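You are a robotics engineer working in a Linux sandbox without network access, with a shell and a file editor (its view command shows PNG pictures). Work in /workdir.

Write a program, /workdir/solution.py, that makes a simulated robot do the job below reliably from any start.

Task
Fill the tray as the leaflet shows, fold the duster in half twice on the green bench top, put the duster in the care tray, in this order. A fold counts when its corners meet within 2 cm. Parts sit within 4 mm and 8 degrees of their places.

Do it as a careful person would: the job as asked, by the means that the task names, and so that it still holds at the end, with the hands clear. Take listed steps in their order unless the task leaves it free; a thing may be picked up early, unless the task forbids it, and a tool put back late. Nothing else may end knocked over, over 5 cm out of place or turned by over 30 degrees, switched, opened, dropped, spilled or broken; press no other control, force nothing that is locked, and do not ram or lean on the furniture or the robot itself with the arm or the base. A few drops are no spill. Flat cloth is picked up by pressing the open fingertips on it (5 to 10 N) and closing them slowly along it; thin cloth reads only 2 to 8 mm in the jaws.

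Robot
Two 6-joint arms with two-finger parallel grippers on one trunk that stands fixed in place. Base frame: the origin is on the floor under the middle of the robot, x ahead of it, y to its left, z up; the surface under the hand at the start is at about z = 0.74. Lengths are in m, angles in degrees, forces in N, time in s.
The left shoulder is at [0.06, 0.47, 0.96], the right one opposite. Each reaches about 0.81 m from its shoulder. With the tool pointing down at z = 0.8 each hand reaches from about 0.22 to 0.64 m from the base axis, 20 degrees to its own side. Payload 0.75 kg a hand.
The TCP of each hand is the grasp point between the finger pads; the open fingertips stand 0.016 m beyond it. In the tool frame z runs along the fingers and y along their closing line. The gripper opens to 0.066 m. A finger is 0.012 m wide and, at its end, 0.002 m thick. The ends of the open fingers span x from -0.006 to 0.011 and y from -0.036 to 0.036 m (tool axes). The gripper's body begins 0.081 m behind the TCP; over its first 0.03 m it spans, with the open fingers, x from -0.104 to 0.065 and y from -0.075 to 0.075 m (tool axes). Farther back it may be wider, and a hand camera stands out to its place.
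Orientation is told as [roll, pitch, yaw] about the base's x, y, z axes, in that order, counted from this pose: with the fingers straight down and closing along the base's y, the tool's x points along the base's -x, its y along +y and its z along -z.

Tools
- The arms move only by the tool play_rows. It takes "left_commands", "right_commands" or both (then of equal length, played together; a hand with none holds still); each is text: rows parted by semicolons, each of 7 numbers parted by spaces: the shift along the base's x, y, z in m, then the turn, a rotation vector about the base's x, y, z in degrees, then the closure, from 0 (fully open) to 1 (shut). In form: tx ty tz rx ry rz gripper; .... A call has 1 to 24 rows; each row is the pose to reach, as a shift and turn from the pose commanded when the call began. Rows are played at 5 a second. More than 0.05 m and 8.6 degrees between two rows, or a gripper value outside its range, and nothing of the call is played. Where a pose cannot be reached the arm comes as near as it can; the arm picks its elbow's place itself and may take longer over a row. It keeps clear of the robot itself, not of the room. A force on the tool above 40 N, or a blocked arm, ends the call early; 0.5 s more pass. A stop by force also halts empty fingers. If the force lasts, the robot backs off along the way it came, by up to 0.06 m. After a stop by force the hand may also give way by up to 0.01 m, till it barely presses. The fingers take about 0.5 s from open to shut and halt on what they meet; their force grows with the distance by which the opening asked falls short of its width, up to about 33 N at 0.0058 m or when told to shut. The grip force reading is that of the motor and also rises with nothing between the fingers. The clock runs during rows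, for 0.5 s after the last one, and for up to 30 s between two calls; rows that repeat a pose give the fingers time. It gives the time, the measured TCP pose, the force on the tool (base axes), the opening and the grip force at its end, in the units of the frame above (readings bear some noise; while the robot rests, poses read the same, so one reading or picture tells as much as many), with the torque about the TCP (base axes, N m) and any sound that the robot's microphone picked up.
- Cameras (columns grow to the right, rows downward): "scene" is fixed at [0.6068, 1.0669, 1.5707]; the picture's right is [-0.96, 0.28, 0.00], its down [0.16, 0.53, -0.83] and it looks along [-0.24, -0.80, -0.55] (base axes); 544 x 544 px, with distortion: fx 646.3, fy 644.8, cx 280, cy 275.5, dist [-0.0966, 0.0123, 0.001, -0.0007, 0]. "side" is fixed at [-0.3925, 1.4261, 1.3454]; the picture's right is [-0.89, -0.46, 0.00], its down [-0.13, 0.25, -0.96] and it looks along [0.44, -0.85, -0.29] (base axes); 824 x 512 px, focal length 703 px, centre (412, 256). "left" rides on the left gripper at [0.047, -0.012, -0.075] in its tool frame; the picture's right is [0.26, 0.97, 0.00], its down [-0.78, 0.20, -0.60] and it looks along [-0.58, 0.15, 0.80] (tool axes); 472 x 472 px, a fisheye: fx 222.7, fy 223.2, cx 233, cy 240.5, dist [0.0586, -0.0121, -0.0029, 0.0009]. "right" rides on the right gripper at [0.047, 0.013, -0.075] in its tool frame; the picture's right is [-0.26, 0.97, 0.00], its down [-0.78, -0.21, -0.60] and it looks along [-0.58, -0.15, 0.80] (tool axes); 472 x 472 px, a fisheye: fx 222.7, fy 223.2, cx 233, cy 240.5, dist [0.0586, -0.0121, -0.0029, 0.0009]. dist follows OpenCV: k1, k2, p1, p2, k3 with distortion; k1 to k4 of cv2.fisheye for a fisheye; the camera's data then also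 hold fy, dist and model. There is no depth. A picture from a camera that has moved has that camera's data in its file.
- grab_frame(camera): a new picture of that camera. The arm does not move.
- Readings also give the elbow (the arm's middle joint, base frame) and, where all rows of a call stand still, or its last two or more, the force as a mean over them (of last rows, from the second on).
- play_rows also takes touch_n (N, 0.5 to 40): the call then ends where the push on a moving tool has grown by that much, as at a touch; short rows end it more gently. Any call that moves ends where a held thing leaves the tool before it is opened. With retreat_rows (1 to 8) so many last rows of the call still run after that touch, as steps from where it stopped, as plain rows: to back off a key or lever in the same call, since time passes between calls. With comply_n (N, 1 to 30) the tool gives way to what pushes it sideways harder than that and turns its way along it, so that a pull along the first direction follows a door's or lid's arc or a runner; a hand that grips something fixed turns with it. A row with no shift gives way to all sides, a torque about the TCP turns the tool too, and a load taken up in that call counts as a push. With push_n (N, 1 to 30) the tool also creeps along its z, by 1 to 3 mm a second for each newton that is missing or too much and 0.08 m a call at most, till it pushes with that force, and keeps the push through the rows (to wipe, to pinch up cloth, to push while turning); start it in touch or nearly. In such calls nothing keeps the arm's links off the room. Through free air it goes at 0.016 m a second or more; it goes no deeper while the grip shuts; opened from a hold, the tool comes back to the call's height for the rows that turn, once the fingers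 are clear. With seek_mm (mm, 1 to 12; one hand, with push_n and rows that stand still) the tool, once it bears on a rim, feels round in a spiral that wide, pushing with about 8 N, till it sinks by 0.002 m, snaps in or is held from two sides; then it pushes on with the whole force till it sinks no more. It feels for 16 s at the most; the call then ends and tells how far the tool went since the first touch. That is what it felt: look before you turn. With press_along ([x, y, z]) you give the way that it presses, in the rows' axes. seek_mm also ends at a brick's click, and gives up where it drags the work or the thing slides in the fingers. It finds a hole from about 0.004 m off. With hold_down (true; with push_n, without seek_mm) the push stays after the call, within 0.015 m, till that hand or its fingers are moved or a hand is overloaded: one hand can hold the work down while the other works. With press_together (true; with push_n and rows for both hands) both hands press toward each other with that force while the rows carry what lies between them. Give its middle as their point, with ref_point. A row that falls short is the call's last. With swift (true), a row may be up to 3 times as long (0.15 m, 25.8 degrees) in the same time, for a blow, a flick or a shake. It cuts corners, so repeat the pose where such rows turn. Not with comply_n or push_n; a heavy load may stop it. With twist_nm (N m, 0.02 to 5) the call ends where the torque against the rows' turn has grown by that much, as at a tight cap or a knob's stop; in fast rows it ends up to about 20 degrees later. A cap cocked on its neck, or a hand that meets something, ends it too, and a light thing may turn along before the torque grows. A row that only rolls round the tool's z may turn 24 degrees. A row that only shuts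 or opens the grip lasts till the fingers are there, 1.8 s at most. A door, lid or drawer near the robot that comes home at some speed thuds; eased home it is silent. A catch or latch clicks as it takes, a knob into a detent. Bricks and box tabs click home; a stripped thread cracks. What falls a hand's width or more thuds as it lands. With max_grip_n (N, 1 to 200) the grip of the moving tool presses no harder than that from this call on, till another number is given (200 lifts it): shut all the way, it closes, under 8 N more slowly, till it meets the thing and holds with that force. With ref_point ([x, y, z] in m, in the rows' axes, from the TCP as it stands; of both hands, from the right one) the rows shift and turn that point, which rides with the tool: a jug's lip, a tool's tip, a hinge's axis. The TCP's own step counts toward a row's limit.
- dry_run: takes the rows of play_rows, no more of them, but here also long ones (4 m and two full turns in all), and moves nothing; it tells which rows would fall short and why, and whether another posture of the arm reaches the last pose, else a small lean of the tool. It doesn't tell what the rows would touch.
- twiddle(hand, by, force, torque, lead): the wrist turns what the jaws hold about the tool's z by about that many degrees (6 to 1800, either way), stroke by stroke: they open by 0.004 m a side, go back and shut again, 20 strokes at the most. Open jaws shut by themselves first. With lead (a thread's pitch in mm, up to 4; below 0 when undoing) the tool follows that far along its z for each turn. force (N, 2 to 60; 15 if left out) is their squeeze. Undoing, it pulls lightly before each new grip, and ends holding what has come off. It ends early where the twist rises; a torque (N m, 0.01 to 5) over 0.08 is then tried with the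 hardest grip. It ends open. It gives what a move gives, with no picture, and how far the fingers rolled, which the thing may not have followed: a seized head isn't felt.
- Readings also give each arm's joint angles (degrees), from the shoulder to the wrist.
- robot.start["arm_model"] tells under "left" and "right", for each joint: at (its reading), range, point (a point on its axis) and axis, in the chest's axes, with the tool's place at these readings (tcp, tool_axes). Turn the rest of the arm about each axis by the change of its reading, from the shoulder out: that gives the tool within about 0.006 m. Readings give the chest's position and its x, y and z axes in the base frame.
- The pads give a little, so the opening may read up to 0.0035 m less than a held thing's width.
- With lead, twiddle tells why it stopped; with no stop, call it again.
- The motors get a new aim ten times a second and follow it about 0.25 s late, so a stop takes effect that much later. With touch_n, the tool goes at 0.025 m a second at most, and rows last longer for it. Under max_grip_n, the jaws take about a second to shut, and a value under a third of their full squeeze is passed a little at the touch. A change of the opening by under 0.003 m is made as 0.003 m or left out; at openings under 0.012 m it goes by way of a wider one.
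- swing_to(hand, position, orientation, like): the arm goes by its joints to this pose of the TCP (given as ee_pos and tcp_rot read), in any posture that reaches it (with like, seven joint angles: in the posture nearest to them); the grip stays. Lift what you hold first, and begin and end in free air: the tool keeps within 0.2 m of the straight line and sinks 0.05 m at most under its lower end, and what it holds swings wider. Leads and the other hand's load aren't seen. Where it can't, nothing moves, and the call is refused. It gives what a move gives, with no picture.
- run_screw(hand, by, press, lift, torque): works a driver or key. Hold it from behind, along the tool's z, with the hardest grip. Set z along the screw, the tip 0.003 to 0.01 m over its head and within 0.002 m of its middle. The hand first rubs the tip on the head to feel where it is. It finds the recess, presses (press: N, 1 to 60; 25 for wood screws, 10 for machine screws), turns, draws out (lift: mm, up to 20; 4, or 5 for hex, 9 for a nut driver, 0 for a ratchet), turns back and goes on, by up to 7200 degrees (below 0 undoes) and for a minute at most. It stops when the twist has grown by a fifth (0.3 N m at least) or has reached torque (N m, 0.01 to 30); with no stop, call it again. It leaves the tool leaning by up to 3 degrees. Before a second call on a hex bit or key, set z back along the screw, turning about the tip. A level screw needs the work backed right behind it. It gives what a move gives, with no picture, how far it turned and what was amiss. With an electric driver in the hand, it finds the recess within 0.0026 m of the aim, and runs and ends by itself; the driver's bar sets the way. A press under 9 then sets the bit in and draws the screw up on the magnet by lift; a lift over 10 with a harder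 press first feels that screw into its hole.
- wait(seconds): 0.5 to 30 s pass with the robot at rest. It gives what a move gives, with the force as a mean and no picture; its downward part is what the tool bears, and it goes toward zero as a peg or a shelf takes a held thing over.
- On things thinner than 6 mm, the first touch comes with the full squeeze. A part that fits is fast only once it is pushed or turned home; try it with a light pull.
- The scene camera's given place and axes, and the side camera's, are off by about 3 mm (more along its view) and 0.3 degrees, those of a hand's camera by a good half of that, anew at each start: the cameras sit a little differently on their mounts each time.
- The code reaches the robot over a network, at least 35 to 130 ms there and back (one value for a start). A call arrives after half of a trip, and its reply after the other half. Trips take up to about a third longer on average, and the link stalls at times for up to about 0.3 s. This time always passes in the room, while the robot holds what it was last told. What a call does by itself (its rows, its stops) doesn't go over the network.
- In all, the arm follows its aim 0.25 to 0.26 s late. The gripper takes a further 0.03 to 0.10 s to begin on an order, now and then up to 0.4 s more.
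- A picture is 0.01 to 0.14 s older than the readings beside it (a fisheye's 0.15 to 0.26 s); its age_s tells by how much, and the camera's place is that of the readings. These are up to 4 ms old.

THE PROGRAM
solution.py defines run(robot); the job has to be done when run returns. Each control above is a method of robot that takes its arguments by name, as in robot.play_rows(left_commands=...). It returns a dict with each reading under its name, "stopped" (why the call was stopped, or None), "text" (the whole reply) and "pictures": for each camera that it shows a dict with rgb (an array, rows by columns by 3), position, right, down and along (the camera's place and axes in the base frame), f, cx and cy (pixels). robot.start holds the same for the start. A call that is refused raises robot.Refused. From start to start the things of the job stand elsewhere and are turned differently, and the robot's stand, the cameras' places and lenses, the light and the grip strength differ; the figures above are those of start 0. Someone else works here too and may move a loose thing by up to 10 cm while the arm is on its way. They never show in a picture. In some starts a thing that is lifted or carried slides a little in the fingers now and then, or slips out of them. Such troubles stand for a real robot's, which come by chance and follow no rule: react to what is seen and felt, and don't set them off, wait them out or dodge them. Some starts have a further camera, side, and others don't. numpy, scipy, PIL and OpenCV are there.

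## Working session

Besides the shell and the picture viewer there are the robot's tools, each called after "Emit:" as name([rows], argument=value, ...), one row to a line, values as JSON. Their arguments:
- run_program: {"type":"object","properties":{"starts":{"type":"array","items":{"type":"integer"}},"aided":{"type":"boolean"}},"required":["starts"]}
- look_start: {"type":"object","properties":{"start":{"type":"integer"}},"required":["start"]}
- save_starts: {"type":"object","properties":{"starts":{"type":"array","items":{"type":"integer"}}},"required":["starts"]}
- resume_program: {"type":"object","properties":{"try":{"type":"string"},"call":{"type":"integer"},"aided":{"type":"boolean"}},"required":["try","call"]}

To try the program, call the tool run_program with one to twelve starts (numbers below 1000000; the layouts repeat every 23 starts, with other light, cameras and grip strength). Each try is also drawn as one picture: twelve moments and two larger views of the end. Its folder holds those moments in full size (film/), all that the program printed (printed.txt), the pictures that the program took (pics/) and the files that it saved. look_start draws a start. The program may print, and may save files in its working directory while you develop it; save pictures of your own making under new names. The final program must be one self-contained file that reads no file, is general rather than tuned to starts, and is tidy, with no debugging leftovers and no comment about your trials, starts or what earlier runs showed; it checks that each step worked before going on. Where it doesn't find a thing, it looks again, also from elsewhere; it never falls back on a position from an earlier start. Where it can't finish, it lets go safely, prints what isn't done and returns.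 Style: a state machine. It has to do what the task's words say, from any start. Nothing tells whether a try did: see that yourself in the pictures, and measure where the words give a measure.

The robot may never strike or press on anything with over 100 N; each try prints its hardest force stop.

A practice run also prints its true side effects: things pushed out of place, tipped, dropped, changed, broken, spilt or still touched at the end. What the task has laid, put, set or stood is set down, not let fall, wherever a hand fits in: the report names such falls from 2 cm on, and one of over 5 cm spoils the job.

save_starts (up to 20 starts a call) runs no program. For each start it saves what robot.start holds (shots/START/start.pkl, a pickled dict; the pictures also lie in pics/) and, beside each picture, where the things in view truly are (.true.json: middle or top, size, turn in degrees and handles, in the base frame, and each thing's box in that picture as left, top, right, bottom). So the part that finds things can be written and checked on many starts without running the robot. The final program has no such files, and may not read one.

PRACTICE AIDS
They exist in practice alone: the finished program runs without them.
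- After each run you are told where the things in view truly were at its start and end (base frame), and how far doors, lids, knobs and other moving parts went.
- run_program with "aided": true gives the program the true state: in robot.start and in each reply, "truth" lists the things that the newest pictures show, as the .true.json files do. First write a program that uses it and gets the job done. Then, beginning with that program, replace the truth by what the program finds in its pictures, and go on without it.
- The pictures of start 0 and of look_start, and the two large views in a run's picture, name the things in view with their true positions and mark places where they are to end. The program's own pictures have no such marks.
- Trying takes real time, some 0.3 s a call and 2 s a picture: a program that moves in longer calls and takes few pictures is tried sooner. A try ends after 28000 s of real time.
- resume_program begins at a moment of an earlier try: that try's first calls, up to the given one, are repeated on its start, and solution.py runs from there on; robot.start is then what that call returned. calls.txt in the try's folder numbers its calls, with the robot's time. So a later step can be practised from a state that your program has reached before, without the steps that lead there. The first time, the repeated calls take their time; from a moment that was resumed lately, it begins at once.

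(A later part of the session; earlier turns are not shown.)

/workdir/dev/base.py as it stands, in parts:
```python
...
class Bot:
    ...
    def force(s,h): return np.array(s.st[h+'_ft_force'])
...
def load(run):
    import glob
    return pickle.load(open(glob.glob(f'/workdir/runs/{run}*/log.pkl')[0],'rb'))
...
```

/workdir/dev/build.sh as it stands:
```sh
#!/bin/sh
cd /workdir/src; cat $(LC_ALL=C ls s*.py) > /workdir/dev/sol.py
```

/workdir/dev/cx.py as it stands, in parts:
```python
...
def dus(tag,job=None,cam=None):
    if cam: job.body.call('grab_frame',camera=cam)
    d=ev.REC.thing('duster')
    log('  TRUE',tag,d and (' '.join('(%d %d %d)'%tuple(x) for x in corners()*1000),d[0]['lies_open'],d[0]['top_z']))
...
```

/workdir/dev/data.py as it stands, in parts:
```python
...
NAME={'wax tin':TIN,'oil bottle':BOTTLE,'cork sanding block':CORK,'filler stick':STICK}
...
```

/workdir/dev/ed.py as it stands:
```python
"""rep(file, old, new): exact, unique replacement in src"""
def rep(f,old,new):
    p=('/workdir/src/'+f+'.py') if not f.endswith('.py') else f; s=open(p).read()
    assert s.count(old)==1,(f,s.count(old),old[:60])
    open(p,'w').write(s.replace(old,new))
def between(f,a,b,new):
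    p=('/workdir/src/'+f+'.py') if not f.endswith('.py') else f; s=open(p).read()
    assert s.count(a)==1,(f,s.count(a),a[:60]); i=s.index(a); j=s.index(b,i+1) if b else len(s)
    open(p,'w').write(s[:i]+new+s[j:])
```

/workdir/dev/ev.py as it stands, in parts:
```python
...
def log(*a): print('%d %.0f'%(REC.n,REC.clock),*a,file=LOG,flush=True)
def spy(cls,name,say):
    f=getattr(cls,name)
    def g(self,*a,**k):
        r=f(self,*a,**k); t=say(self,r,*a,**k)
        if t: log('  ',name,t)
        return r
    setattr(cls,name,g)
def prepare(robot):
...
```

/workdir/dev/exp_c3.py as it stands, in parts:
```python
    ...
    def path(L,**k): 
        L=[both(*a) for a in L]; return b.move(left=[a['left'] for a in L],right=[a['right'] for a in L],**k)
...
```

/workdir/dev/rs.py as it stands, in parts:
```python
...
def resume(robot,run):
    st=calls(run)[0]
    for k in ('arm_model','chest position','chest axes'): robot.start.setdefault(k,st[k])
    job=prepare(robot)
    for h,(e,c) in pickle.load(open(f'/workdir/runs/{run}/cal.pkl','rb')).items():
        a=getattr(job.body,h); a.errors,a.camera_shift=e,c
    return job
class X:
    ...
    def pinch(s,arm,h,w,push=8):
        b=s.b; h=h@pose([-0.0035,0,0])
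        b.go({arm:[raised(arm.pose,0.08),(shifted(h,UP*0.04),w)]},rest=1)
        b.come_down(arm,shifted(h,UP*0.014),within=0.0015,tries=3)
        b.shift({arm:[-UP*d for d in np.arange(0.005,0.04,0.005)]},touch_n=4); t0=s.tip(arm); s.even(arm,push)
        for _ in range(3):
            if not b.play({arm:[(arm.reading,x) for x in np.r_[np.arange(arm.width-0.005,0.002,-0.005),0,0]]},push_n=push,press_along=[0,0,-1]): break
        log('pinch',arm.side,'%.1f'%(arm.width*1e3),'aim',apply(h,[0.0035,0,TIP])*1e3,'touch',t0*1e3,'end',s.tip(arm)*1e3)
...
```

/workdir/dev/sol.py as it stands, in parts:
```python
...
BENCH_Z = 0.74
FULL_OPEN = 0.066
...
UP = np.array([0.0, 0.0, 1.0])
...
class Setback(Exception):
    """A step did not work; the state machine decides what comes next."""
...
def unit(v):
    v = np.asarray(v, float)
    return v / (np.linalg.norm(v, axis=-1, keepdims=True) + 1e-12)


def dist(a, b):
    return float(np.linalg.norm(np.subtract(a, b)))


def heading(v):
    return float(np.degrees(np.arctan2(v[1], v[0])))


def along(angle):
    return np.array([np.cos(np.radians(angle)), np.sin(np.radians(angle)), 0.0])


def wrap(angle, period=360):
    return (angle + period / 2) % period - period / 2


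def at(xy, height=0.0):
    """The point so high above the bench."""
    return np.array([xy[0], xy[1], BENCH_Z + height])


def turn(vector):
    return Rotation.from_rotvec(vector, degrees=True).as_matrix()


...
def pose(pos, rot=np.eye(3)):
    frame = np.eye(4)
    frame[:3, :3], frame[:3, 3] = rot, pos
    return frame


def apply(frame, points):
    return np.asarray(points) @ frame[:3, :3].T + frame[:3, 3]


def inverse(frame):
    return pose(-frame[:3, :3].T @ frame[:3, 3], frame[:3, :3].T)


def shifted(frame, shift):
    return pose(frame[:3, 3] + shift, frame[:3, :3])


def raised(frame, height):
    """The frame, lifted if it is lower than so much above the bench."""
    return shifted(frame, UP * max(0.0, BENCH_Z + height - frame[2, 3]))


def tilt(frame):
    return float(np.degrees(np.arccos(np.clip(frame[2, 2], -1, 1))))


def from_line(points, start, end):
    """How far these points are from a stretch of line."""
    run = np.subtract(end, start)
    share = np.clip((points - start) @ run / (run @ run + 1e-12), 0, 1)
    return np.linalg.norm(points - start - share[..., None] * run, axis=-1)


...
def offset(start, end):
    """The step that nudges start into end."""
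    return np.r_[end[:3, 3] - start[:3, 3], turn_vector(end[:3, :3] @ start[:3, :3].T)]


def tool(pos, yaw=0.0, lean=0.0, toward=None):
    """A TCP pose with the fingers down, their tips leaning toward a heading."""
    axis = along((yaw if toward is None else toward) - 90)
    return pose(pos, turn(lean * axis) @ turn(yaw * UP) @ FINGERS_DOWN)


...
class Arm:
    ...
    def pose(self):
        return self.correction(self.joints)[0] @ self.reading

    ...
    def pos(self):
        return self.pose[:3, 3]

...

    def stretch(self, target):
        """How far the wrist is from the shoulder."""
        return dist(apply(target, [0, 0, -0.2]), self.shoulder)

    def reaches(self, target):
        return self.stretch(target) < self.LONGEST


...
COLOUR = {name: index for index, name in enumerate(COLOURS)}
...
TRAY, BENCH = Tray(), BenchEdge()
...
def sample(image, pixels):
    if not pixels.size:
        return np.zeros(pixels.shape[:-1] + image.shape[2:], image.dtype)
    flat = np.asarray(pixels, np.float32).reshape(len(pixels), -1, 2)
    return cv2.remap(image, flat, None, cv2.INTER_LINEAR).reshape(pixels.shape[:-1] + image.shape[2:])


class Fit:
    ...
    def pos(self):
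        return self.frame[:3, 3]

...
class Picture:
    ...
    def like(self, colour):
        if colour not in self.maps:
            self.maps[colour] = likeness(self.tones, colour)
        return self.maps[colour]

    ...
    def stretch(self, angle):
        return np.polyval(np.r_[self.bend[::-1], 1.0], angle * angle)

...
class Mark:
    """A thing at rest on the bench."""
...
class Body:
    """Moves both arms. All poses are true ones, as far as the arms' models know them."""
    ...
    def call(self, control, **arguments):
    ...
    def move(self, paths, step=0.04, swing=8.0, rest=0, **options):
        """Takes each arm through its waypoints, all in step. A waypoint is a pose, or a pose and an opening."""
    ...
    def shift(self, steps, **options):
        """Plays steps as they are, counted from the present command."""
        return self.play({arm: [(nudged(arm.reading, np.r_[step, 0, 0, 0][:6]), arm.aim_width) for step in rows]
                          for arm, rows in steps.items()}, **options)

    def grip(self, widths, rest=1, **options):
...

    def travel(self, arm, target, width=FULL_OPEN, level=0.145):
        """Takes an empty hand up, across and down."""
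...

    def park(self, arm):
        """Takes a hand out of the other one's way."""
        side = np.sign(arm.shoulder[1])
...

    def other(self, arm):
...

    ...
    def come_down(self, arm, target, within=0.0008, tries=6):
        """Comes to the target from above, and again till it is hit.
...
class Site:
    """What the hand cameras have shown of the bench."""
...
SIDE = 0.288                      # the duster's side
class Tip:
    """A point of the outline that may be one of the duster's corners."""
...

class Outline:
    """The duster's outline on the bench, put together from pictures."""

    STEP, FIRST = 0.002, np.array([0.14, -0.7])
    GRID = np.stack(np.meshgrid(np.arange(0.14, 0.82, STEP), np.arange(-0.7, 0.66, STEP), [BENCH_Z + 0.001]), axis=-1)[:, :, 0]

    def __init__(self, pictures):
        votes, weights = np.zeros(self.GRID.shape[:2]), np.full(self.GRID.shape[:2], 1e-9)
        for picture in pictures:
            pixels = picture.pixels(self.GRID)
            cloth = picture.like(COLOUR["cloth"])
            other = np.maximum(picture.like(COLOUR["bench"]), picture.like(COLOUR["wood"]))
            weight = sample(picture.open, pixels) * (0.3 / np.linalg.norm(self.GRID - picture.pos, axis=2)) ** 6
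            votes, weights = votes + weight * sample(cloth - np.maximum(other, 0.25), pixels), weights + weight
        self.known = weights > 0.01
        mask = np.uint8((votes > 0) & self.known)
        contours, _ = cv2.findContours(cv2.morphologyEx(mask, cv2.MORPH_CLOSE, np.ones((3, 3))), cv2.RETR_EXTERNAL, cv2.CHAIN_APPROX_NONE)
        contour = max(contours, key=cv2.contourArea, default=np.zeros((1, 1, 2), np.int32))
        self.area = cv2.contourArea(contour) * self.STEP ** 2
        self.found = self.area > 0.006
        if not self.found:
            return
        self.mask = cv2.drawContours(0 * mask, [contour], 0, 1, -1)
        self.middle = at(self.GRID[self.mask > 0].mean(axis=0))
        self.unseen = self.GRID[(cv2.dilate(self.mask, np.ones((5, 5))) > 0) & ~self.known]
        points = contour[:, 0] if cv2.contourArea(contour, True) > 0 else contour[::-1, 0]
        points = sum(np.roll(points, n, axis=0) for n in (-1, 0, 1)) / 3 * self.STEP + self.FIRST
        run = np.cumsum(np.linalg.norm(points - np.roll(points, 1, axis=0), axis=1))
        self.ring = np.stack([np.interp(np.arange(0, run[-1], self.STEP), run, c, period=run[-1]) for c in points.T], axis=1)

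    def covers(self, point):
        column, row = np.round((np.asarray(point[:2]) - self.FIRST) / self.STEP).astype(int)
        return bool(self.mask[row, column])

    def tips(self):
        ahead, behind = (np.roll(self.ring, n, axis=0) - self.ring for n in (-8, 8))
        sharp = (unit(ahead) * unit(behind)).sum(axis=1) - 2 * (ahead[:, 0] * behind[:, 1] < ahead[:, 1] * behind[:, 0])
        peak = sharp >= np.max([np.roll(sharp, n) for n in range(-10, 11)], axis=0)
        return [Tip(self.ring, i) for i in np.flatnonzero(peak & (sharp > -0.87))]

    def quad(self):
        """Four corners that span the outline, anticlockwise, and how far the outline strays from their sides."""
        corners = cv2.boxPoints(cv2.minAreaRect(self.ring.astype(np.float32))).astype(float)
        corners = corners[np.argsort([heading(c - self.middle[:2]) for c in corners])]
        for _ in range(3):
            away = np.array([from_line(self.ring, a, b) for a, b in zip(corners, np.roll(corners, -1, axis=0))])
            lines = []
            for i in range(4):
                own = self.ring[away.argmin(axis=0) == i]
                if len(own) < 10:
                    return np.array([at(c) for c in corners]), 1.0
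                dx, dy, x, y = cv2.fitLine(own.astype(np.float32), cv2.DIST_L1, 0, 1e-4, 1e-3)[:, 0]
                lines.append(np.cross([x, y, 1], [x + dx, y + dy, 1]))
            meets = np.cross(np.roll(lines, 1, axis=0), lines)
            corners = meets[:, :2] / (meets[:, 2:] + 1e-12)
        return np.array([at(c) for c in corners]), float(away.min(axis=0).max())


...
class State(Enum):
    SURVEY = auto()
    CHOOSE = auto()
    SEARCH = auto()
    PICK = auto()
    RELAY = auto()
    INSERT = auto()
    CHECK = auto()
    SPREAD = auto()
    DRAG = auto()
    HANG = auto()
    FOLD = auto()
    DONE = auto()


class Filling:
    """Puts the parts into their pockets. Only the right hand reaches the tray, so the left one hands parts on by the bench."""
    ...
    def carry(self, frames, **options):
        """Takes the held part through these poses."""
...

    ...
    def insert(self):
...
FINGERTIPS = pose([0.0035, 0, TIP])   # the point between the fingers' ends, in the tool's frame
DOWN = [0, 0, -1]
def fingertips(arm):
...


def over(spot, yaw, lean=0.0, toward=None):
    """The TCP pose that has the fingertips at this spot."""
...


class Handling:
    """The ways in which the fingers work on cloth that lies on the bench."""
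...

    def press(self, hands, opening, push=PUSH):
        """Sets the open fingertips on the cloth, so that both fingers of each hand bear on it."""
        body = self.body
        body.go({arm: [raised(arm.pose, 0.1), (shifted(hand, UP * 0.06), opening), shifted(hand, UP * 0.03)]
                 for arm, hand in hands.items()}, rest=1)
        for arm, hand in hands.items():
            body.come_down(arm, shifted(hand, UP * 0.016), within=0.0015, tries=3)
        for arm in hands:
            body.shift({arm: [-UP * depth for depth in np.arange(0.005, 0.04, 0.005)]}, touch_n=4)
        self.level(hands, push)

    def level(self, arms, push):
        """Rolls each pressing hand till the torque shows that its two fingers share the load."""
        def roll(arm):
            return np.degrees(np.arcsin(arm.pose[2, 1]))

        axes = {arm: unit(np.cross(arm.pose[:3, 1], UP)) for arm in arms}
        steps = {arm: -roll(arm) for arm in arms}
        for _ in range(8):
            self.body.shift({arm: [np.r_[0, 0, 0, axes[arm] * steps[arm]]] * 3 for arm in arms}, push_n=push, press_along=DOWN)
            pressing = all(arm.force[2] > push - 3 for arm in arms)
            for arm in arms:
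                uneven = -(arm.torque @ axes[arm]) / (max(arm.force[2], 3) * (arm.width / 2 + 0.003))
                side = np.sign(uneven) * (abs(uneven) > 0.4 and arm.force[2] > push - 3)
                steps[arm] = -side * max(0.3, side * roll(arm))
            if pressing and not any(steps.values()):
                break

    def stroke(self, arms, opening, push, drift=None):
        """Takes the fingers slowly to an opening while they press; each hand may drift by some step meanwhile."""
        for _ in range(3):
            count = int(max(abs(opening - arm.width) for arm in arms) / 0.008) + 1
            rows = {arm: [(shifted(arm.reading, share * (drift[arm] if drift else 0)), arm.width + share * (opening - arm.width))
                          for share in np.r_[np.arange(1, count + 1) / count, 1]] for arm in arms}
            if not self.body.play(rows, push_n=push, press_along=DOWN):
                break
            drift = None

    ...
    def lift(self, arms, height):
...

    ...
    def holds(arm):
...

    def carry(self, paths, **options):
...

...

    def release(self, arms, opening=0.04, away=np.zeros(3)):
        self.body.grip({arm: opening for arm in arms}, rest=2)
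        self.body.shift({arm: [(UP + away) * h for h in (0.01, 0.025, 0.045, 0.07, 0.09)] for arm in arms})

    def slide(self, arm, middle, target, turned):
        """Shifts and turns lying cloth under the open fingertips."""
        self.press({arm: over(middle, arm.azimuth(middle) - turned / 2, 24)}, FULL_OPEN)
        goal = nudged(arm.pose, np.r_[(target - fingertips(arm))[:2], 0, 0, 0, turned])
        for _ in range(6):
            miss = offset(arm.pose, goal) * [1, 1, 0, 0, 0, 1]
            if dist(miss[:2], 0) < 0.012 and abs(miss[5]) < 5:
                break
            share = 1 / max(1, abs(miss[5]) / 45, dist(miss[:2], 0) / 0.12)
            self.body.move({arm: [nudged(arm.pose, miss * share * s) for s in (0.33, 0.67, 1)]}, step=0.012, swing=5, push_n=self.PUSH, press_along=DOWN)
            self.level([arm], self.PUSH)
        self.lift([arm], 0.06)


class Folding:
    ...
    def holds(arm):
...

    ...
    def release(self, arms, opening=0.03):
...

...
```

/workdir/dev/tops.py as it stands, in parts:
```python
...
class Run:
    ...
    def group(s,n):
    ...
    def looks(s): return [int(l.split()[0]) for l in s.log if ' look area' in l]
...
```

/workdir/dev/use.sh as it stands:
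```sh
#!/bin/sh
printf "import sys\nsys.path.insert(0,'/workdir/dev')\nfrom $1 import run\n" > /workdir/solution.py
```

```bash
cd /workdir; cat > /tmp/p.py <<'E'
import sys; sys.path.insert(0,'/workdir/dev')
from ed import *
between('s3b_outline','class Outline:',None,'''class Outline:
    """The duster's outline, put together from pictures. Its ring runs anticlockwise."""

    STEP, FIRST = 0.002, np.array([0.14, -0.7])
    GRID = np.stack(np.meshgrid(np.arange(0.14, 0.82, STEP), np.arange(-0.7, 0.66, STEP), [BENCH_Z + 0.002]), axis=-1)[:, :, 0]

    def __init__(self, pictures, floor=0.0):
        sums, weights = np.zeros(self.GRID.shape), np.full(self.GRID.shape[:2], 1e-9)
        for picture in pictures:
            pixels = picture.pixels(self.GRID + UP * floor)
            weight = sample(picture.open, pixels) * (0.3 / np.linalg.norm(self.GRID - picture.pos, axis=2)) ** 6
            likes = np.dstack([picture.like(COLOUR[name]) for name in ("cloth", "bench", "wood")])
            sums, weights = sums + weight[..., None] * sample(likes, pixels), weights + weight
        cloth, bench, wood = np.moveaxis(sums, 2, 0) / weights
        votes = cloth - np.maximum(np.maximum(bench, wood), 0.25)
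        self.known = weights > 0.01
        self.bare = self.known & (bench > 0.4)
        mask = np.uint8((votes > 0) & self.known)
        contours, _ = cv2.findContours(cv2.morphologyEx(mask, cv2.MORPH_CLOSE, np.ones((3, 3))), cv2.RETR_EXTERNAL, cv2.CHAIN_APPROX_NONE)
        contour = max(contours, key=cv2.contourArea, default=np.zeros((1, 1, 2), np.int32))
        self.area = cv2.contourArea(contour) * self.STEP ** 2
        self.found = self.area > 0.006
        if self.found:
            self.mask = cv2.drawContours(0 * mask, [contour], 0, 1, -1)
            self.middle = at(self.GRID[self.mask > 0].mean(axis=0))
            self.unseen = self.GRID[(cv2.dilate(self.mask, np.ones((5, 5))) > 0) & ~self.known]
            self.ring = self.trace(contour[:, 0] if cv2.contourArea(contour, True) > 0 else contour[::-1, 0], votes)
            self.corners, self.stray = self.quad()

    def trace(self, cells, votes):
        """Evenly spaced points along the line where the votes change sign."""
        votes = cv2.GaussianBlur(votes.astype(np.float32), (0, 0), 0.7)
        field, points = np.dstack([votes, *np.gradient(votes)[::-1]]), cells.astype(float)
        for _ in range(2):
            vote, slope = np.split(sample(field, points), [1], axis=1)
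            points -= np.clip(vote * slope / ((slope ** 2).sum(axis=1, keepdims=True) + 0.01), -0.6, 0.6)
        points = sum(np.roll(points, n, axis=0) for n in (-1, 0, 0, 1)) / 4 * self.STEP + self.FIRST
        run = np.cumsum(np.linalg.norm(points - np.roll(points, 1, axis=0), axis=1))
        return np.stack([np.interp(np.arange(0, run[-1], self.STEP), run, c, period=run[-1]) for c in points.T], axis=1)

    def front(self):
        """The x of the bench's front edge, if the pictures show it."""
        first = self.bare.argmax(axis=1)
        shown = (first > 5) & self.known[np.arange(len(first)), first - 5] & (np.abs(self.GRID[:, 0, 1] - 0.1) < 0.3)
        return float(np.median(self.GRID[0, first[shown], 0])) if shown.sum() > 40 else None

    def tips(self):
        ahead, behind = (np.roll(self.ring, n, axis=0) - self.ring for n in (-8, 8))
        sharp = (unit(ahead) * unit(behind)).sum(axis=1) - 2 * (ahead[:, 0] * behind[:, 1] < ahead[:, 1] * behind[:, 0])
        peak = sharp >= np.max([np.roll(sharp, n) for n in range(-10, 11)], axis=0)
        return [Tip(self.ring, i) for i in np.flatnonzero(peak & (sharp > -0.87))]

    def quad(self):
        """Four corners that span the outline, anticlockwise, and how far the outline strays from their sides."""
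        corners = cv2.boxPoints(cv2.minAreaRect(self.ring.astype(np.float32))).astype(float)
        corners = corners[np.argsort([heading(c - self.middle[:2]) for c in corners])]
        for _ in range(3):
            away = np.array([from_line(self.ring, a, b) for a, b in zip(corners, np.roll(corners, -1, axis=0))])
            lines = []
            for i in range(4):
                own = self.ring[away.argmin(axis=0) == i]
                if len(own) < 10:
                    return np.array([at(c) for c in corners]), 1.0
                dx, dy, x, y = cv2.fitLine(own.astype(np.float32), cv2.DIST_L1, 0, 1e-4, 1e-3)[:, 0]
                lines.append(np.cross([x, y, 1], [x + dx, y + dy, 1]))
            meets = np.cross(np.roll(lines, 1, axis=0), lines)
            corners = meets[:, :2] / (meets[:, 2:] + 1e-12)
        return np.array([at(c) for c in corners]), float(away.min(axis=0).max())

    def side(self, facing):
        """The ends of the side that faces nearest to a heading."""
        ends = zip(self.corners, np.roll(self.corners, -1, axis=0))
        return min(ends, key=lambda side: abs(wrap(heading(side[1] - side[0]) - 90 - facing)))

    def misfit(self, length, breadth):
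        """How far the four sides and the diagonals are from those of a rectangle."""
        sides = np.linalg.norm(self.corners - np.roll(self.corners, 1, axis=0), axis=1)
        skew = abs(dist(*self.corners[::2]) - dist(*self.corners[1::2])) / 2
        return max(skew, min(np.abs(np.roll(sides, n) - [length, breadth] * 2).max() for n in (0, 1)))

    def gap(self, point):
        return float(np.linalg.norm(self.ring - point[:2], axis=1).min())

    def measure(self, start, end):
        """A side that should run from start to end: the frame at its true middle, with x along it and y inward."""
        half, frame = dist(start, end) / 2, pose((start + end) / 2, turn(UP * heading(end - start)))
        x, y = ((self.ring - frame[:2, 3]) @ frame[:2, :2]).T
        ends = [x[(np.abs(x - sign * half) < 0.022) & (np.abs(y - 0.027) < 0.015)] for sign in (-1, 1)]
        flanks = [y[(np.abs(x - place) < 0.018) & (np.abs(y) < 0.022)] for place in (0.028 - half, 0, half - 0.028)]
        if min(map(len, ends + flanks)) < 8:
            return None
        first, middle, last = map(np.median, flanks)
        return frame @ pose([sum(map(np.median, ends)) / 2, middle, 0], turn(UP * heading([2 * half - 0.056, last - first])))
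''')
between('s4b_handling','    def press(self','    def stroke(self','''    def press(self, hands, opening, push=PUSH):
        """Sets the fingertips on the cloth, both hands at once so that neither drags it from under the other."""
        body = self.body
        body.go({arm: [raised(arm.pose, 0.08), (shifted(hand, UP * 0.06), opening), shifted(hand, UP * 0.03)]
                 for arm, hand in hands.items()}, rest=1)
        for arm, hand in hands.items():
            body.come_down(arm, shifted(hand, UP * 0.016), within=0.0012, tries=4)
        body.shift({arm: [UP * (hand[2, 3] - arm.pos[2]) * share for share in (0.3, 0.6, 0.8, 1)] for arm, hand in hands.items()})
        self.level(hands, push)

    def level(self, arms, push):
        """Rolls each pressing hand till the torque shows that its two fingers share the load."""
        def roll(arm):
            return np.degrees(np.arcsin(arm.pose[2, 1]))

        axes = {arm: unit(np.cross(arm.pose[:3, 1], UP)) for arm in arms}
        steps = {arm: np.clip(-roll(arm), -8, 8) for arm in arms}
        for _ in range(8):
            self.body.shift({arm: [np.r_[0, 0, 0, axes[arm] * steps[arm]]] * 3 for arm in arms}, push_n=push, press_along=DOWN)
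            pressing = {arm: arm.force[2] > push - 3 for arm in arms}
            for arm in arms:
                uneven = -(arm.torque @ axes[arm]) / (max(arm.force[2], 3) * (arm.width / 2 + 0.003))
                side = np.sign(uneven) * (abs(uneven) > 0.4 and pressing[arm] and arm.width > 0.025)
                steps[arm] = -side * np.clip(side * roll(arm), 0.3, 8)
            if all(pressing.values()) and not any(steps.values()):
                break

''')
between('s4b_handling','    def stretch(self','    def release(self','''    def stretch(self, most):
        """Draws the hands apart till the cloth between them is taut; gives the span then."""
        left, right = self.body.arms
        for _ in range(12):
            across = fingertips(left) - fingertips(right)
            if dist(across, 0) > most or (right.force - left.force) @ unit(across) > 10:
                break
            step = unit(across) * np.clip((most - dist(across, 0)) / 4, 0.004, 0.02)
            self.body.shift({left: [step / 2, step], right: [-step / 2, -step]})
        return dist(fingertips(left), fingertips(right))

''')
between('s4b_handling','    def release(self','    def slide(self','''    def release(self, arms, opening=0.04, away=np.zeros(3)):
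        """Opens the fingers and takes them up; on the way they may tip the ridge over that they held."""
        self.body.grip({arm: opening for arm in arms}, rest=2)
        self.body.shift({arm: [UP * h + away * min(h, 0.03) for h in (0.008, 0.016, 0.028, 0.05, 0.08)] for arm in arms})

    def iron(self, anchor, held, arm, start, way):
        """One hand holds the cloth down while the other's shut fingers stroke along it."""
        self.press({anchor: held}, FULL_OPEN)
        self.body.shift({anchor: [np.zeros(3)] * 4}, push_n=16, press_along=DOWN, hold_down=True)
        self.press({arm: start}, 0.004, 5)
        self.body.move({arm: [shifted(arm.pose, way)]}, step=0.01, rest=1, push_n=5, press_along=DOWN)
        self.lift(self.body.arms, 0.06)

''')
rep('s4b_handling','''self.press({arm: over(middle, arm.azimuth(middle) - turned / 2, 24)}, FULL_OPEN)''','''self.press({arm: over(middle, arm.azimuth(middle) - turned / 2, 24)}, FULL_OPEN)''')
rep('s4_parts','''    FOLD = auto()
''','''    IRON = auto()
    SLIDE = auto()
    FOLD = auto()
    REVIEW = auto()
    STOW = auto()
    CONFIRM = auto()
''')
E
python3 /tmp/p.py
cat > src/s5_cloth.py <<'E'


class Folding:
    """Spreads the duster, folds it and puts it into the tray.

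    For a fold the hands pinch the middles of two opposite sides and lift, so that the halves hang together."""

    # For each fold: how far inside its sides the hands pinch, and how far they lean to make room for each other.
    INSET, LEAN = (0.014, 0.012), (15, 30)

    def __init__(self, body, site):
        self.body, self.site, self.hands = body, site, Handling(body)
        self.left, self.right = body.arms
        self.outline = self.spot = self.front = None
        self.plan = None          # what the next state is to work on
        self.folds = 0
        self.crease = 0.0         # the heading that the last fold faces
        self.ironings = 0
        self.random = np.random.default_rng(0)

    @property
    def place(self):
        """The middle of the spot where the duster is spread."""
        tray = apply(self.site.tray.frame, np.array([[1, 1, 0], [-1, 1, 0]]) * np.r_[TRAY.HALF, 0])
        return at((self.front + 0.03 + SIDE / 2, max(0.0, tray[:, 1].max() + SIDE / 2 + 0.04)))

    def both(self):
        return zip(self.body.arms, (1, -1))

    @staticmethod
    def leaning(arm, pos, yaw, least=0):
        """The fingertips at pos, leaning away from the shoulder as far as the reach asks."""
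        poses = [over(pos, yaw, lean, arm.azimuth(pos)) for lean in range(least, 81, 2)]
        return next((hand for hand in poses if arm.stretch(hand) < arm.LONGEST - 0.005), poses[-1])

    @staticmethod
    def level(arm, pos, closing):
        """A pose with both fingertips on the bench at pos and the closing line near a heading; None if out of reach."""
        azimuth = arm.azimuth(pos)
        side = wrap(closing - 90 - azimuth, 180)
        for share in (1, 0.8, 0.6, 0.4, 0.2, 0):
            for lean in range(0, int(25 + 20 * (1 - share * abs(side) / 90)), 2):
                hand = over(pos, azimuth + share * side, lean)
                if arm.reaches(hand) and arm.reaches(shifted(hand, UP * 0.06)):
                    return hand
        return None

    def look(self):
        """Looks the duster over from above with both hands, till its whole outline and the bench's edge are known."""
        body, pictures, spot = self.body, [], self.spot
        if spot is None:
            seen = self.site.CELLS[self.site.yellow]
            spot = np.median(seen, axis=0) if len(seen) else (0.45, 0.1)
        for attempt, yaw in enumerate((80, 50, 85, 20, 80)):
            middle = at((np.clip(spot[0], 0.32, 0.52), np.clip(spot[1], -0.3, 0.3)), 0.26)
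            body.go({arm: [raised(arm.pose, 0.12), (self.leaning(arm, middle + [0, 0.12 * side, 0], -yaw * side, 16), FULL_OPEN)]
                     for arm, side in self.both()}, rest=2)
            pictures += [body.picture(arm) for arm in body.arms]
            self.outline = outline = Outline(pictures)
            self.front = self.front or outline.front()
            if not outline.found:
                spot = (0.42, 0.25 * (-1) ** attempt)
            elif len(outline.unseen):
                spot = (outline.middle + outline.unseen.mean(axis=0)) / 2
            elif self.front is None:
                spot = (0.32, 0.1)
            else:
                break
        if not outline.found or self.front is None:
            raise Setback("the duster was not found on the bench")
        self.spot = outline.middle
        return outline

    def spread(self):
        """Looks how the duster lies and chooses the next step to get it flat."""
        self.folds = 0
        outline = self.look()
        if outline.misfit(SIDE, SIDE) < 0.025 and outline.area > 0.85 * SIDE ** 2:
            cuts = np.array([outline.gap(corner) for corner in outline.corners])
            if 0.007 < cuts.max() < 0.04 and self.ironings < 3:
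                self.plan = outline.corners[cuts.argmax()]
                return State.IRON
            facing = np.array([heading(side) - 90 for side in np.roll(outline.corners, -1, axis=0) - outline.corners])
            if outline.stray < 0.012 and outline.misfit(SIDE, SIDE) < 0.014:
                return self.bring(wrap(-facing[0], 90), 15) or State.FOLD
            best = np.argmin(cuts + np.roll(cuts, -1) + 0.00003 * np.abs(wrap(facing)))
            if self.bring(wrap(-facing[best]), 30):
                return State.SLIDE
        return self.choose_tips(outline)

    def bring(self, turned, slack):
        """Plans a slide, if the duster has to be turned by more than the slack or lies off its place."""
        self.plan = np.clip(turned, -100, 100)
        return State.SLIDE if abs(turned) > slack or dist(self.outline.middle, self.place) > 0.05 else None

    def choose_tips(self, outline):
        """Plans to take two neighbouring corners if the outline shows such, else a single tip."""
        left, right = self.body.arms
        tips = [tip for tip in outline.tips() if tip.pos[0] > self.front + 0.005]
        chance = {tip: (tip.odds + 0.05) * self.random.uniform(0.7, 1) for tip in tips}
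        best, self.plan = 0.02, None
        for a, b in ((a, b) for a in tips for b in tips if a.pos[1] > b.pos[1] - 0.03 and outline.area > 0.3 * SIDE ** 2):
            score = chance[a] * chance[b] * np.interp(dist(a.pos, b.pos) / SIDE, [0.6, 0.9, 1.03, 1.08], [0.3, 1, 1, 0], 0)
            way = np.sign(np.cross(a.pos - b.pos, outline.middle - b.pos)[2])
            hands = {}
            for arm, tip, sign in ((left, a, way), (right, b, -way)):
                edge = tip.inward + 45 * sign
                hands[arm] = self.level(arm, tip.pos + 0.029 * along(edge) + 0.011 * along(edge - 90 * sign), edge)
            if all(hand is not None for hand in hands.values()) and score * (0.8 + 0.2 * way) > best:
                best, self.plan = score * (0.8 + 0.2 * way), (hands, {left: a.inward, right: b.inward}, way)
        if self.plan:
            return State.HANG
        singles = [(chance[tip] * (tilt(hand) - 80), arm, hand) for arm in self.body.arms for tip in tips
                   for hand in [self.level(arm, tip.pos + 0.026 * along(tip.inward), tip.inward)] if hand is not None]
        if not singles:
            raise Setback("the duster is out of reach")
        self.plan = max(singles, key=lambda single: single[0])[1:]
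        return State.DRAG

    def take(self, hands, opening):
        for arm in self.body.arms:
            if arm not in hands:
                self.body.park(arm)
        self.body.go({arm: [raised(arm.pose, 0.12), (shifted(hand, UP * 0.09), opening)] for arm, hand in hands.items()})
        self.hands.pinch(hands, opening)

    def drag(self):
        """Lets the duster hang from one tip and draws it out along the bench."""
        arm, hand = self.plan
        self.take({arm: hand}, 0.04)
        side, self.spot = np.sign(arm.shoulder[1]), self.place
        course = [(-0.13, 0.42), (-0.13, 0.42), (-0.13, 0.38), (-0.06, 0.23), (0.06, 0.09), (0.2, 0.02)]
        spots = [at(self.spot + [-0.03, side * y, 0], height) for y, height in course]
        self.hands.carry({arm: [self.leaning(arm, fingertips(arm) + UP * 0.2, heading(hand[:3, 1]) - 90)]
                          + [self.leaning(arm, spot, arm.azimuth(spot)) for spot in spots]}, step=0.03)
        self.hands.release([arm])
        return State.SPREAD

    def hang(self):
        """Lets the duster hang from two corners and lays it out with the same face up, away from the robot (way 1) or toward it."""
        (hands, inward, way), arms = self.plan, self.body.arms
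        self.take(hands, 0.04)
        self.spot, self.ironings = self.place, 0
        across = fingertips(self.left) - fingertips(self.right)
        start, span, turned = fingertips(self.right) + across / 2, dist(across[:2], 0), wrap(90 - heading(across))
        first = {arm: arm.azimuth(arm.pos) + wrap(heading(arm.pose[:3, 1]) - 90 - arm.azimuth(arm.pos)) for arm in arms}
        last = {arm: side * np.clip(side * (first[arm] + wrap(-side * (90 + 45 * way) - inward[arm])), -80, 15) for arm, side in self.both()}

        def paths(course):
            return {arm: [self.leaning(arm, middle + side * span / 2 * along(90 - turned * (1 - share)), first[arm] + share * (last[arm] - first[arm]))
                          for middle, share in course] for arm, side in self.both()}

        if way > 0:
            course = [(-0.03, 0.33), (-0.03, 0.215), (0.08, 0.195), (0.2, 0.09), (0.27, 0.03), (0.305, 0.008)]
        else:
            course = [(0.335, 0.33), (0.325, 0.29), (0.26, 0.215), (0.15, 0.1), (0.075, 0.03), (0.04, 0.008)]
        top, *spots = (at((self.front + x, self.spot[1]), height) for x, height in course)
        self.hands.carry(paths([(start + UP * 0.12, 0)] + [(at(start, 0.26) * (1 - s) + top * s, s) for s in (0.25, 0.5, 0.75, 1)]), step=0.03)
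        span = self.hands.stretch(SIDE - 0.075)
        lay = paths([(spot, 1) for spot in spots])
        for arm in arms:
            flat = self.level(arm, apply(lay[arm][-1], FINGERTIPS[:3, 3]), last[arm] + 90)
            if flat is not None and dist(offset(flat, lay[arm][-1])[3:], 0) < 45:
                lay[arm][-1] = flat
        self.hands.carry(lay, step=0.025)
        self.hands.level(arms, 6)
        self.hands.stroke(arms, FULL_OPEN, 6, {arm: np.array([0, 0.025 * side, 0]) for arm, side in self.both()})
        self.hands.lift(arms, 0.06)
        return State.SPREAD

    def iron(self):
        """Strokes a crumpled corner flat."""
        self.ironings += 1
        corner, middle = self.plan, self.outline.middle
        out = unit(corner - middle)
        arm = self.left if corner[1] > middle[1] else self.right
        anchor = self.body.other(arm)
        held = middle - 0.03 * out + [0, 0.07 * np.sign(anchor.shoulder[1]), 0]
        start, end = corner - 0.085 * out, corner + 0.012 * out
        hands = self.level(anchor, held, anchor.azimuth(held) + 90), self.level(arm, end, arm.azimuth(end) + 90)
        if any(hand is None for hand in hands):
            self.plan = 0.0
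            return State.SLIDE
        self.hands.iron(anchor, hands[0], arm, shifted(hands[1], start - end), end - start)
        return State.SPREAD

    def slide(self):
        """Turns the lying duster and takes it to its place."""
        middle = self.outline.middle
        arm = self.left if middle[1] > -0.03 else self.right
        self.body.park(self.body.other(arm))
        self.spot, self.crease = self.place + [0.01, 0, 0], self.crease + self.plan
        self.hands.slide(arm, middle, self.spot, self.plan)
        return State.REVIEW if self.folds else State.SPREAD

    def aim(self):
        """Has each hand look closely at its side of the duster, and gives the poses for the pinch."""
        body, inset, lean = self.body, self.INSET[self.folds], self.LEAN[self.folds]
        sides = {arm: self.outline.side(90 * side) for arm, side in self.both()}
        body.go({arm: [over((a + b) / 2 + UP * 0.13, heading(b - a) + 90, lean - 5)] for arm, (a, b) in sides.items()}, rest=2)
        close = {arm: Outline([body.picture(arm)]) for arm in body.arms}
        frames = {arm: close[arm].measure(*sides[arm]) if close[arm].found else None for arm in body.arms}
        if any(frame is None for frame in frames.values()):
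            return None
        if self.folds:
            breadth = apply(inverse(frames[self.left]), frames[self.right][:3, 3])[1]
            frames[self.right] = frames[self.left] @ pose([0, breadth, 0], turn(UP * 180))
        return {arm: over(apply(frame, [0, inset, 0]), heading(frame[:3, 1]), lean) for arm, frame in frames.items()}

    def fold(self):
        """Lifts the duster by its middle line and draws it up over the bench's edge, which lays both halves the same way."""
        arms, lean, hands = self.body.arms, self.LEAN[self.folds], self.aim()
        if hands is None:
            return State.REVIEW if self.folds else State.SPREAD
        self.hands.pinch(hands, FULL_OPEN)
        most = SIDE / 2 ** self.folds - 2 * self.INSET[self.folds] + 0.006
        span = dist(fingertips(self.left), fingertips(self.right))
        self.hands.carry({arm: [shifted(arm.pose, UP * 0.12)] for arm in arms})

        def paths(course):
            return {arm: [pose(at((self.front + x, self.place[1] + side * span / 2), height), turn([0, trail, 0])) @ over(np.zeros(3), -90 * side, lean)
                          for x, height, trail in course] for arm, side in self.both()}

        self.hands.carry(paths([(0.1, 0.16, 0), (-0.03, 0.16, 10)]), step=0.025)
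        span = self.hands.stretch(most)
        self.hands.carry(paths([(-0.03, 0.075, 15), (0.03, 0.07, 25), (0.09, 0.05, 35), (0.15, 0.02, 35), (0.18, 0.008, 35), (0.19, 0.003, 35)]), step=0.018)
        self.hands.release(arms, 0.022, np.array([1.3, 0, 0]))
        self.folds, self.crease, self.spot = self.folds + 1, 0.0, at((self.front + 0.14, self.place[1]))
        return State.REVIEW

    def review(self):
        """Looks whether the last fold is good, and what comes next."""
        outline = self.look()
        if outline.misfit(SIDE / self.folds, SIDE / 2) > 0.03:
            return State.SPREAD
        if self.folds == 2:
            return State.STOW
        start, end = outline.side(self.crease)
        self.crease = heading(end - start) - 90
        return self.bring(wrap(-90 - self.crease), 14) or State.FOLD

    def stow(self):
        """Takes the folded duster by its closed corner, which ties all layers, and draws it into the tray."""
        body, site, arm = self.body, self.site, self.right
        body.park(self.left)
        body.travel(arm, tool(apply(site.tray.frame, [0, 0, 0.22]), 0, 5))
        site.look(arm, hunt=True)
        corner = self.outline.side(self.crease)[0]
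        inward = unit(self.outline.middle - corner)
        yaw = heading(inward) - 90
        self.take({arm: over(corner + 0.028 * inward, yaw, 15)}, 0.05)
        course = [(-0.078, 0.205, 0.075), (-0.078, 0.145, 0.075), (-0.043, 0.075, 0.06), (-0.008, 0.005, 0.04), (0.017, -0.045, 0.02), (0.027, -0.06, 0.008)]
        self.hands.carry({arm: [over(fingertips(arm) + UP * 0.035, yaw, 15)] + [site.tray.frame @ over(spot, 35, 15) for spot in course]}, step=0.018)
        self.hands.release([arm], 0.03)
        return State.CONFIRM

    def confirm(self):
        self.body.travel(self.right, tool(apply(self.site.tray.frame, [0, 0, 0.2]), 0, 0))
        self.body.picture(self.right)
        return State.DONE

    def recover(self):
        """After a setback: lays down what the hands hold, clears them, and starts from a new look."""
        body = self.body
        holding = [arm for arm in body.arms if self.hands.holds(arm) and arm.aim_width == 0]
        if holding:
            middle = np.mean([fingertips(arm) for arm in holding], axis=0)
            body.move({arm: [raised(arm.pose, 0.1), shifted(arm.pose, self.place + UP * 0.1 - middle), shifted(arm.pose, self.place + UP * 0.03 - middle)]
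                       for arm in holding}, step=0.03)
        body.grip({arm: FULL_OPEN for arm in body.arms}, rest=2)
        body.move({arm: [raised(arm.pose, 0.15)] for arm in body.arms}, step=0.025)
        return State.REVIEW if self.folds else State.SPREAD
E
cat > src/s9_main.py <<'E'


# ---------------------------------------------------------------- the state machine

class Job:
    SETBACKS = 5

    def __init__(self, robot):
        self.body = Body(robot)
        self.site = Site(self.body)
        self.filling = filling = Filling(self.body, self.site)
        self.folding = folding = Folding(self.body, self.site)
        self.handlers = {State.SURVEY: filling.survey, State.CHOOSE: filling.choose, State.SEARCH: filling.search,
                         State.PICK: filling.pick, State.RELAY: filling.relay, State.INSERT: filling.insert,
                         State.CHECK: filling.check, State.SPREAD: folding.spread, State.DRAG: folding.drag,
                         State.HANG: folding.hang, State.IRON: folding.iron, State.SLIDE: folding.slide,
                         State.FOLD: folding.fold, State.REVIEW: folding.review, State.STOW: folding.stow,
                         State.CONFIRM: folding.confirm}

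    def run(self):
        state, setbacks, steps = State.SURVEY, 0, 0
        while state is not State.DONE and setbacks < self.SETBACKS and steps < 60:
            steps += 1
            try:
                state = self.handlers[state]()
            except Setback as setback:
                setbacks += 1
                print(f"{state.name.lower()}: {str(setback)[:90]}")
                state = self.handlers[state].__self__.recover()


def run(robot):
    Job(robot).run()
E
cat > dev/cy.py <<'E'
"""the cloth pipeline with a log; parts cleared away with the truth"""
from cx import *
import pickle,os
def gaps(c): 
    if c is None: return '-'
    return ' '.join('%d%d:%.0f'%(i,j,dist(c[i],c[j])*1e3) for i in range(4) for j in range(i) if dist(c[i],c[j])<0.1)
def spies(job):
    def say(s,o,*a):
        dus('look')
        return 'area %.2f stray %.0f fit %.0f cuts %s front %.0f quad %s GAPS %s'%(o.area/SIDE**2,o.stray*1000,1000*o.misfit(SIDE/max(s.folds,1),SIDE/(2 if s.folds else 1)),np.array([o.gap(c) for c in o.corners])*1e3,s.front*1e3,(o.corners[:,:2]*1000).round().ravel(),gaps(corners()))
    spy(Folding,'look',say)
    def pin(s,r,hands,*a,**k):
        dus('pinched',job,'scene')
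        if len(hands)==2 and job.folding.outline.area>0 and a[0]>0.06: [job.body.picture(x) for x in hands]
        return ' '.join('%s %.1f %s'%(x.side,x.width*1000,fingertips(x)*1e3) for x in hands)
    spy(Handling,'pinch',pin)
    def st(s,r,*a):
        dus('hanging',job,'scene'); L,R=job.body.arms; return 'span %.0f pull %.1f %s %s'%(r*1e3,(R.force-L.force)[1],fingertips(L)*1e3,fingertips(R)*1e3)
    spy(Handling,'stretch',st)
    spy(Folding,'aim',lambda s,r:r and ' '.join('%s %.1f'%(apply(h,FINGERTIPS[:3,3])*1e3,heading(h[:3,1])-90) for h in r.values()))
    spy(Folding,'choose_tips',lambda s,r,o:'way %d '%s.plan[2]+' '.join('%s%.0f/%.0f'%(h[:2,3]*1e3,heading(h[:3,1])-90,180-tilt(h)) for h in s.plan[0].values()) if r is State.HANG else '%s %s'%(s.plan[0].side,s.plan[1][:2,3]*1e3))
    def conf(s,r): dus('end',job,'scene'); return 'GAPS '+gaps(corners())
    spy(Folding,'confirm',conf)
    l0=Handling.level
    def level(s,arms,push):
        if len(arms)==2 and all(a.width>0.06 for a in arms): [job.body.picture(a) for a in arms]; log('   touch',*[fingertips(a)*1e3 for a in arms])
        return l0(s,arms,push)
    Handling.level=level
def go(job,state,n=40,until=()):
    for _ in range(n):
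        try: state=job.handlers[state]()
        except Setback as e: state=job.folding.recover()
        if state is State.DONE or state in until: break
    log('END',state)
def clear(job):
    b=job.body; job.body.call('grab_frame',camera='scene')
    T=[t for t in ev.REC.start['truth']+ev.REC.truth if t['name'] in NAME]; P=[]
    for t in T:
        if all(dist(t['centre'],u['centre'])>0.01 for u in P): P.append(t)
    for k,t in enumerate(sorted(P,key=lambda t:-t['foot_top_z'][1])):
        p=at(t['centre'],NAME[t['name']].grip-0.018); arm=b.left if p[1]>-0.03 else b.right; b.park(b.other(arm)); s=np.sign(arm.shoulder[1])
        h=job.folding.leaning(arm,p,arm.azimuth(p))
        b.move({arm:[raised(arm.pose,0.14),(raised(h,0.13),FULL_OPEN),h]},step=0.049,rest=1); b.grip({arm:0})
        b.move({arm:[raised(h,0.15),tool([0.3+0.05*k,0.75*s,0.88]),tool([0.3+0.05*k,0.75*s,0.8])]},step=0.049); b.grip({arm:FULL_OPEN},rest=0)
    job.site.parts=[]
def save(job): pickle.dump({a.side:(a.errors,a.camera_shift) for a in job.body.arms},open('cal.pkl','wb')); pickle.dump(job.site.tray.frame,open('tray.pkl','wb'))
def run(robot):
    job=prepare(robot); job.handlers[State.SURVEY](); save(job); clear(job); spies(job); go(job,State.SPREAD,36)
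E
cat > dev/e20.py <<'E'
from cy import *
from rs import resume
def run(robot):
    job=resume(robot,'014_start12'); spies(job); job.site.tray=Mark(TRAY,pose([0.428,-0.375,0.74])); job.site.atlas.marks.append(job.site.tray); job.site.atlas.doubt=np.pad(job.site.atlas.doubt,(0,3))
    job.site.look=lambda *a,**k:None
    job.folding.spot=at((0.45,0)); go(job,State.SPREAD,16)
E
sh dev/build.sh; sh dev/use.sh e20; cd dev; python3 - <<'E'
from tops import *
import time
R=Run('014_start12'); n=R.looks()[-1]; t=time.time(); o=Outline(R.group(n)); print(time.time()-t,o.corners*1e3,o.stray,o.front(),o.misfit(SIDE,SIDE),[o.gap(c) for c in o.corners],o.measure(*o.side(90)))
E
```

```text
0.07232904434204102 [[ 382.9793  -81.9086  740.    ]
 [ 595.0448 -139.7379  740.    ]
 [ 616.9068  160.6542  740.    ]
 [ 419.5912  193.8241  740.    ]] 0.009935017950907392 None 0.08791579922438195 [0.001383196466554564, 0.0020749991587407273, 0.01405271823075397, 0.005478269018090966] [[-0.9801 -0.1987  0.      0.5189]
 [ 0.1987 -0.9801  0.      0.1779]
 [ 0.      0.      1.      0.74  ]
 [ 0.      0.      0.      1.    ]]
```

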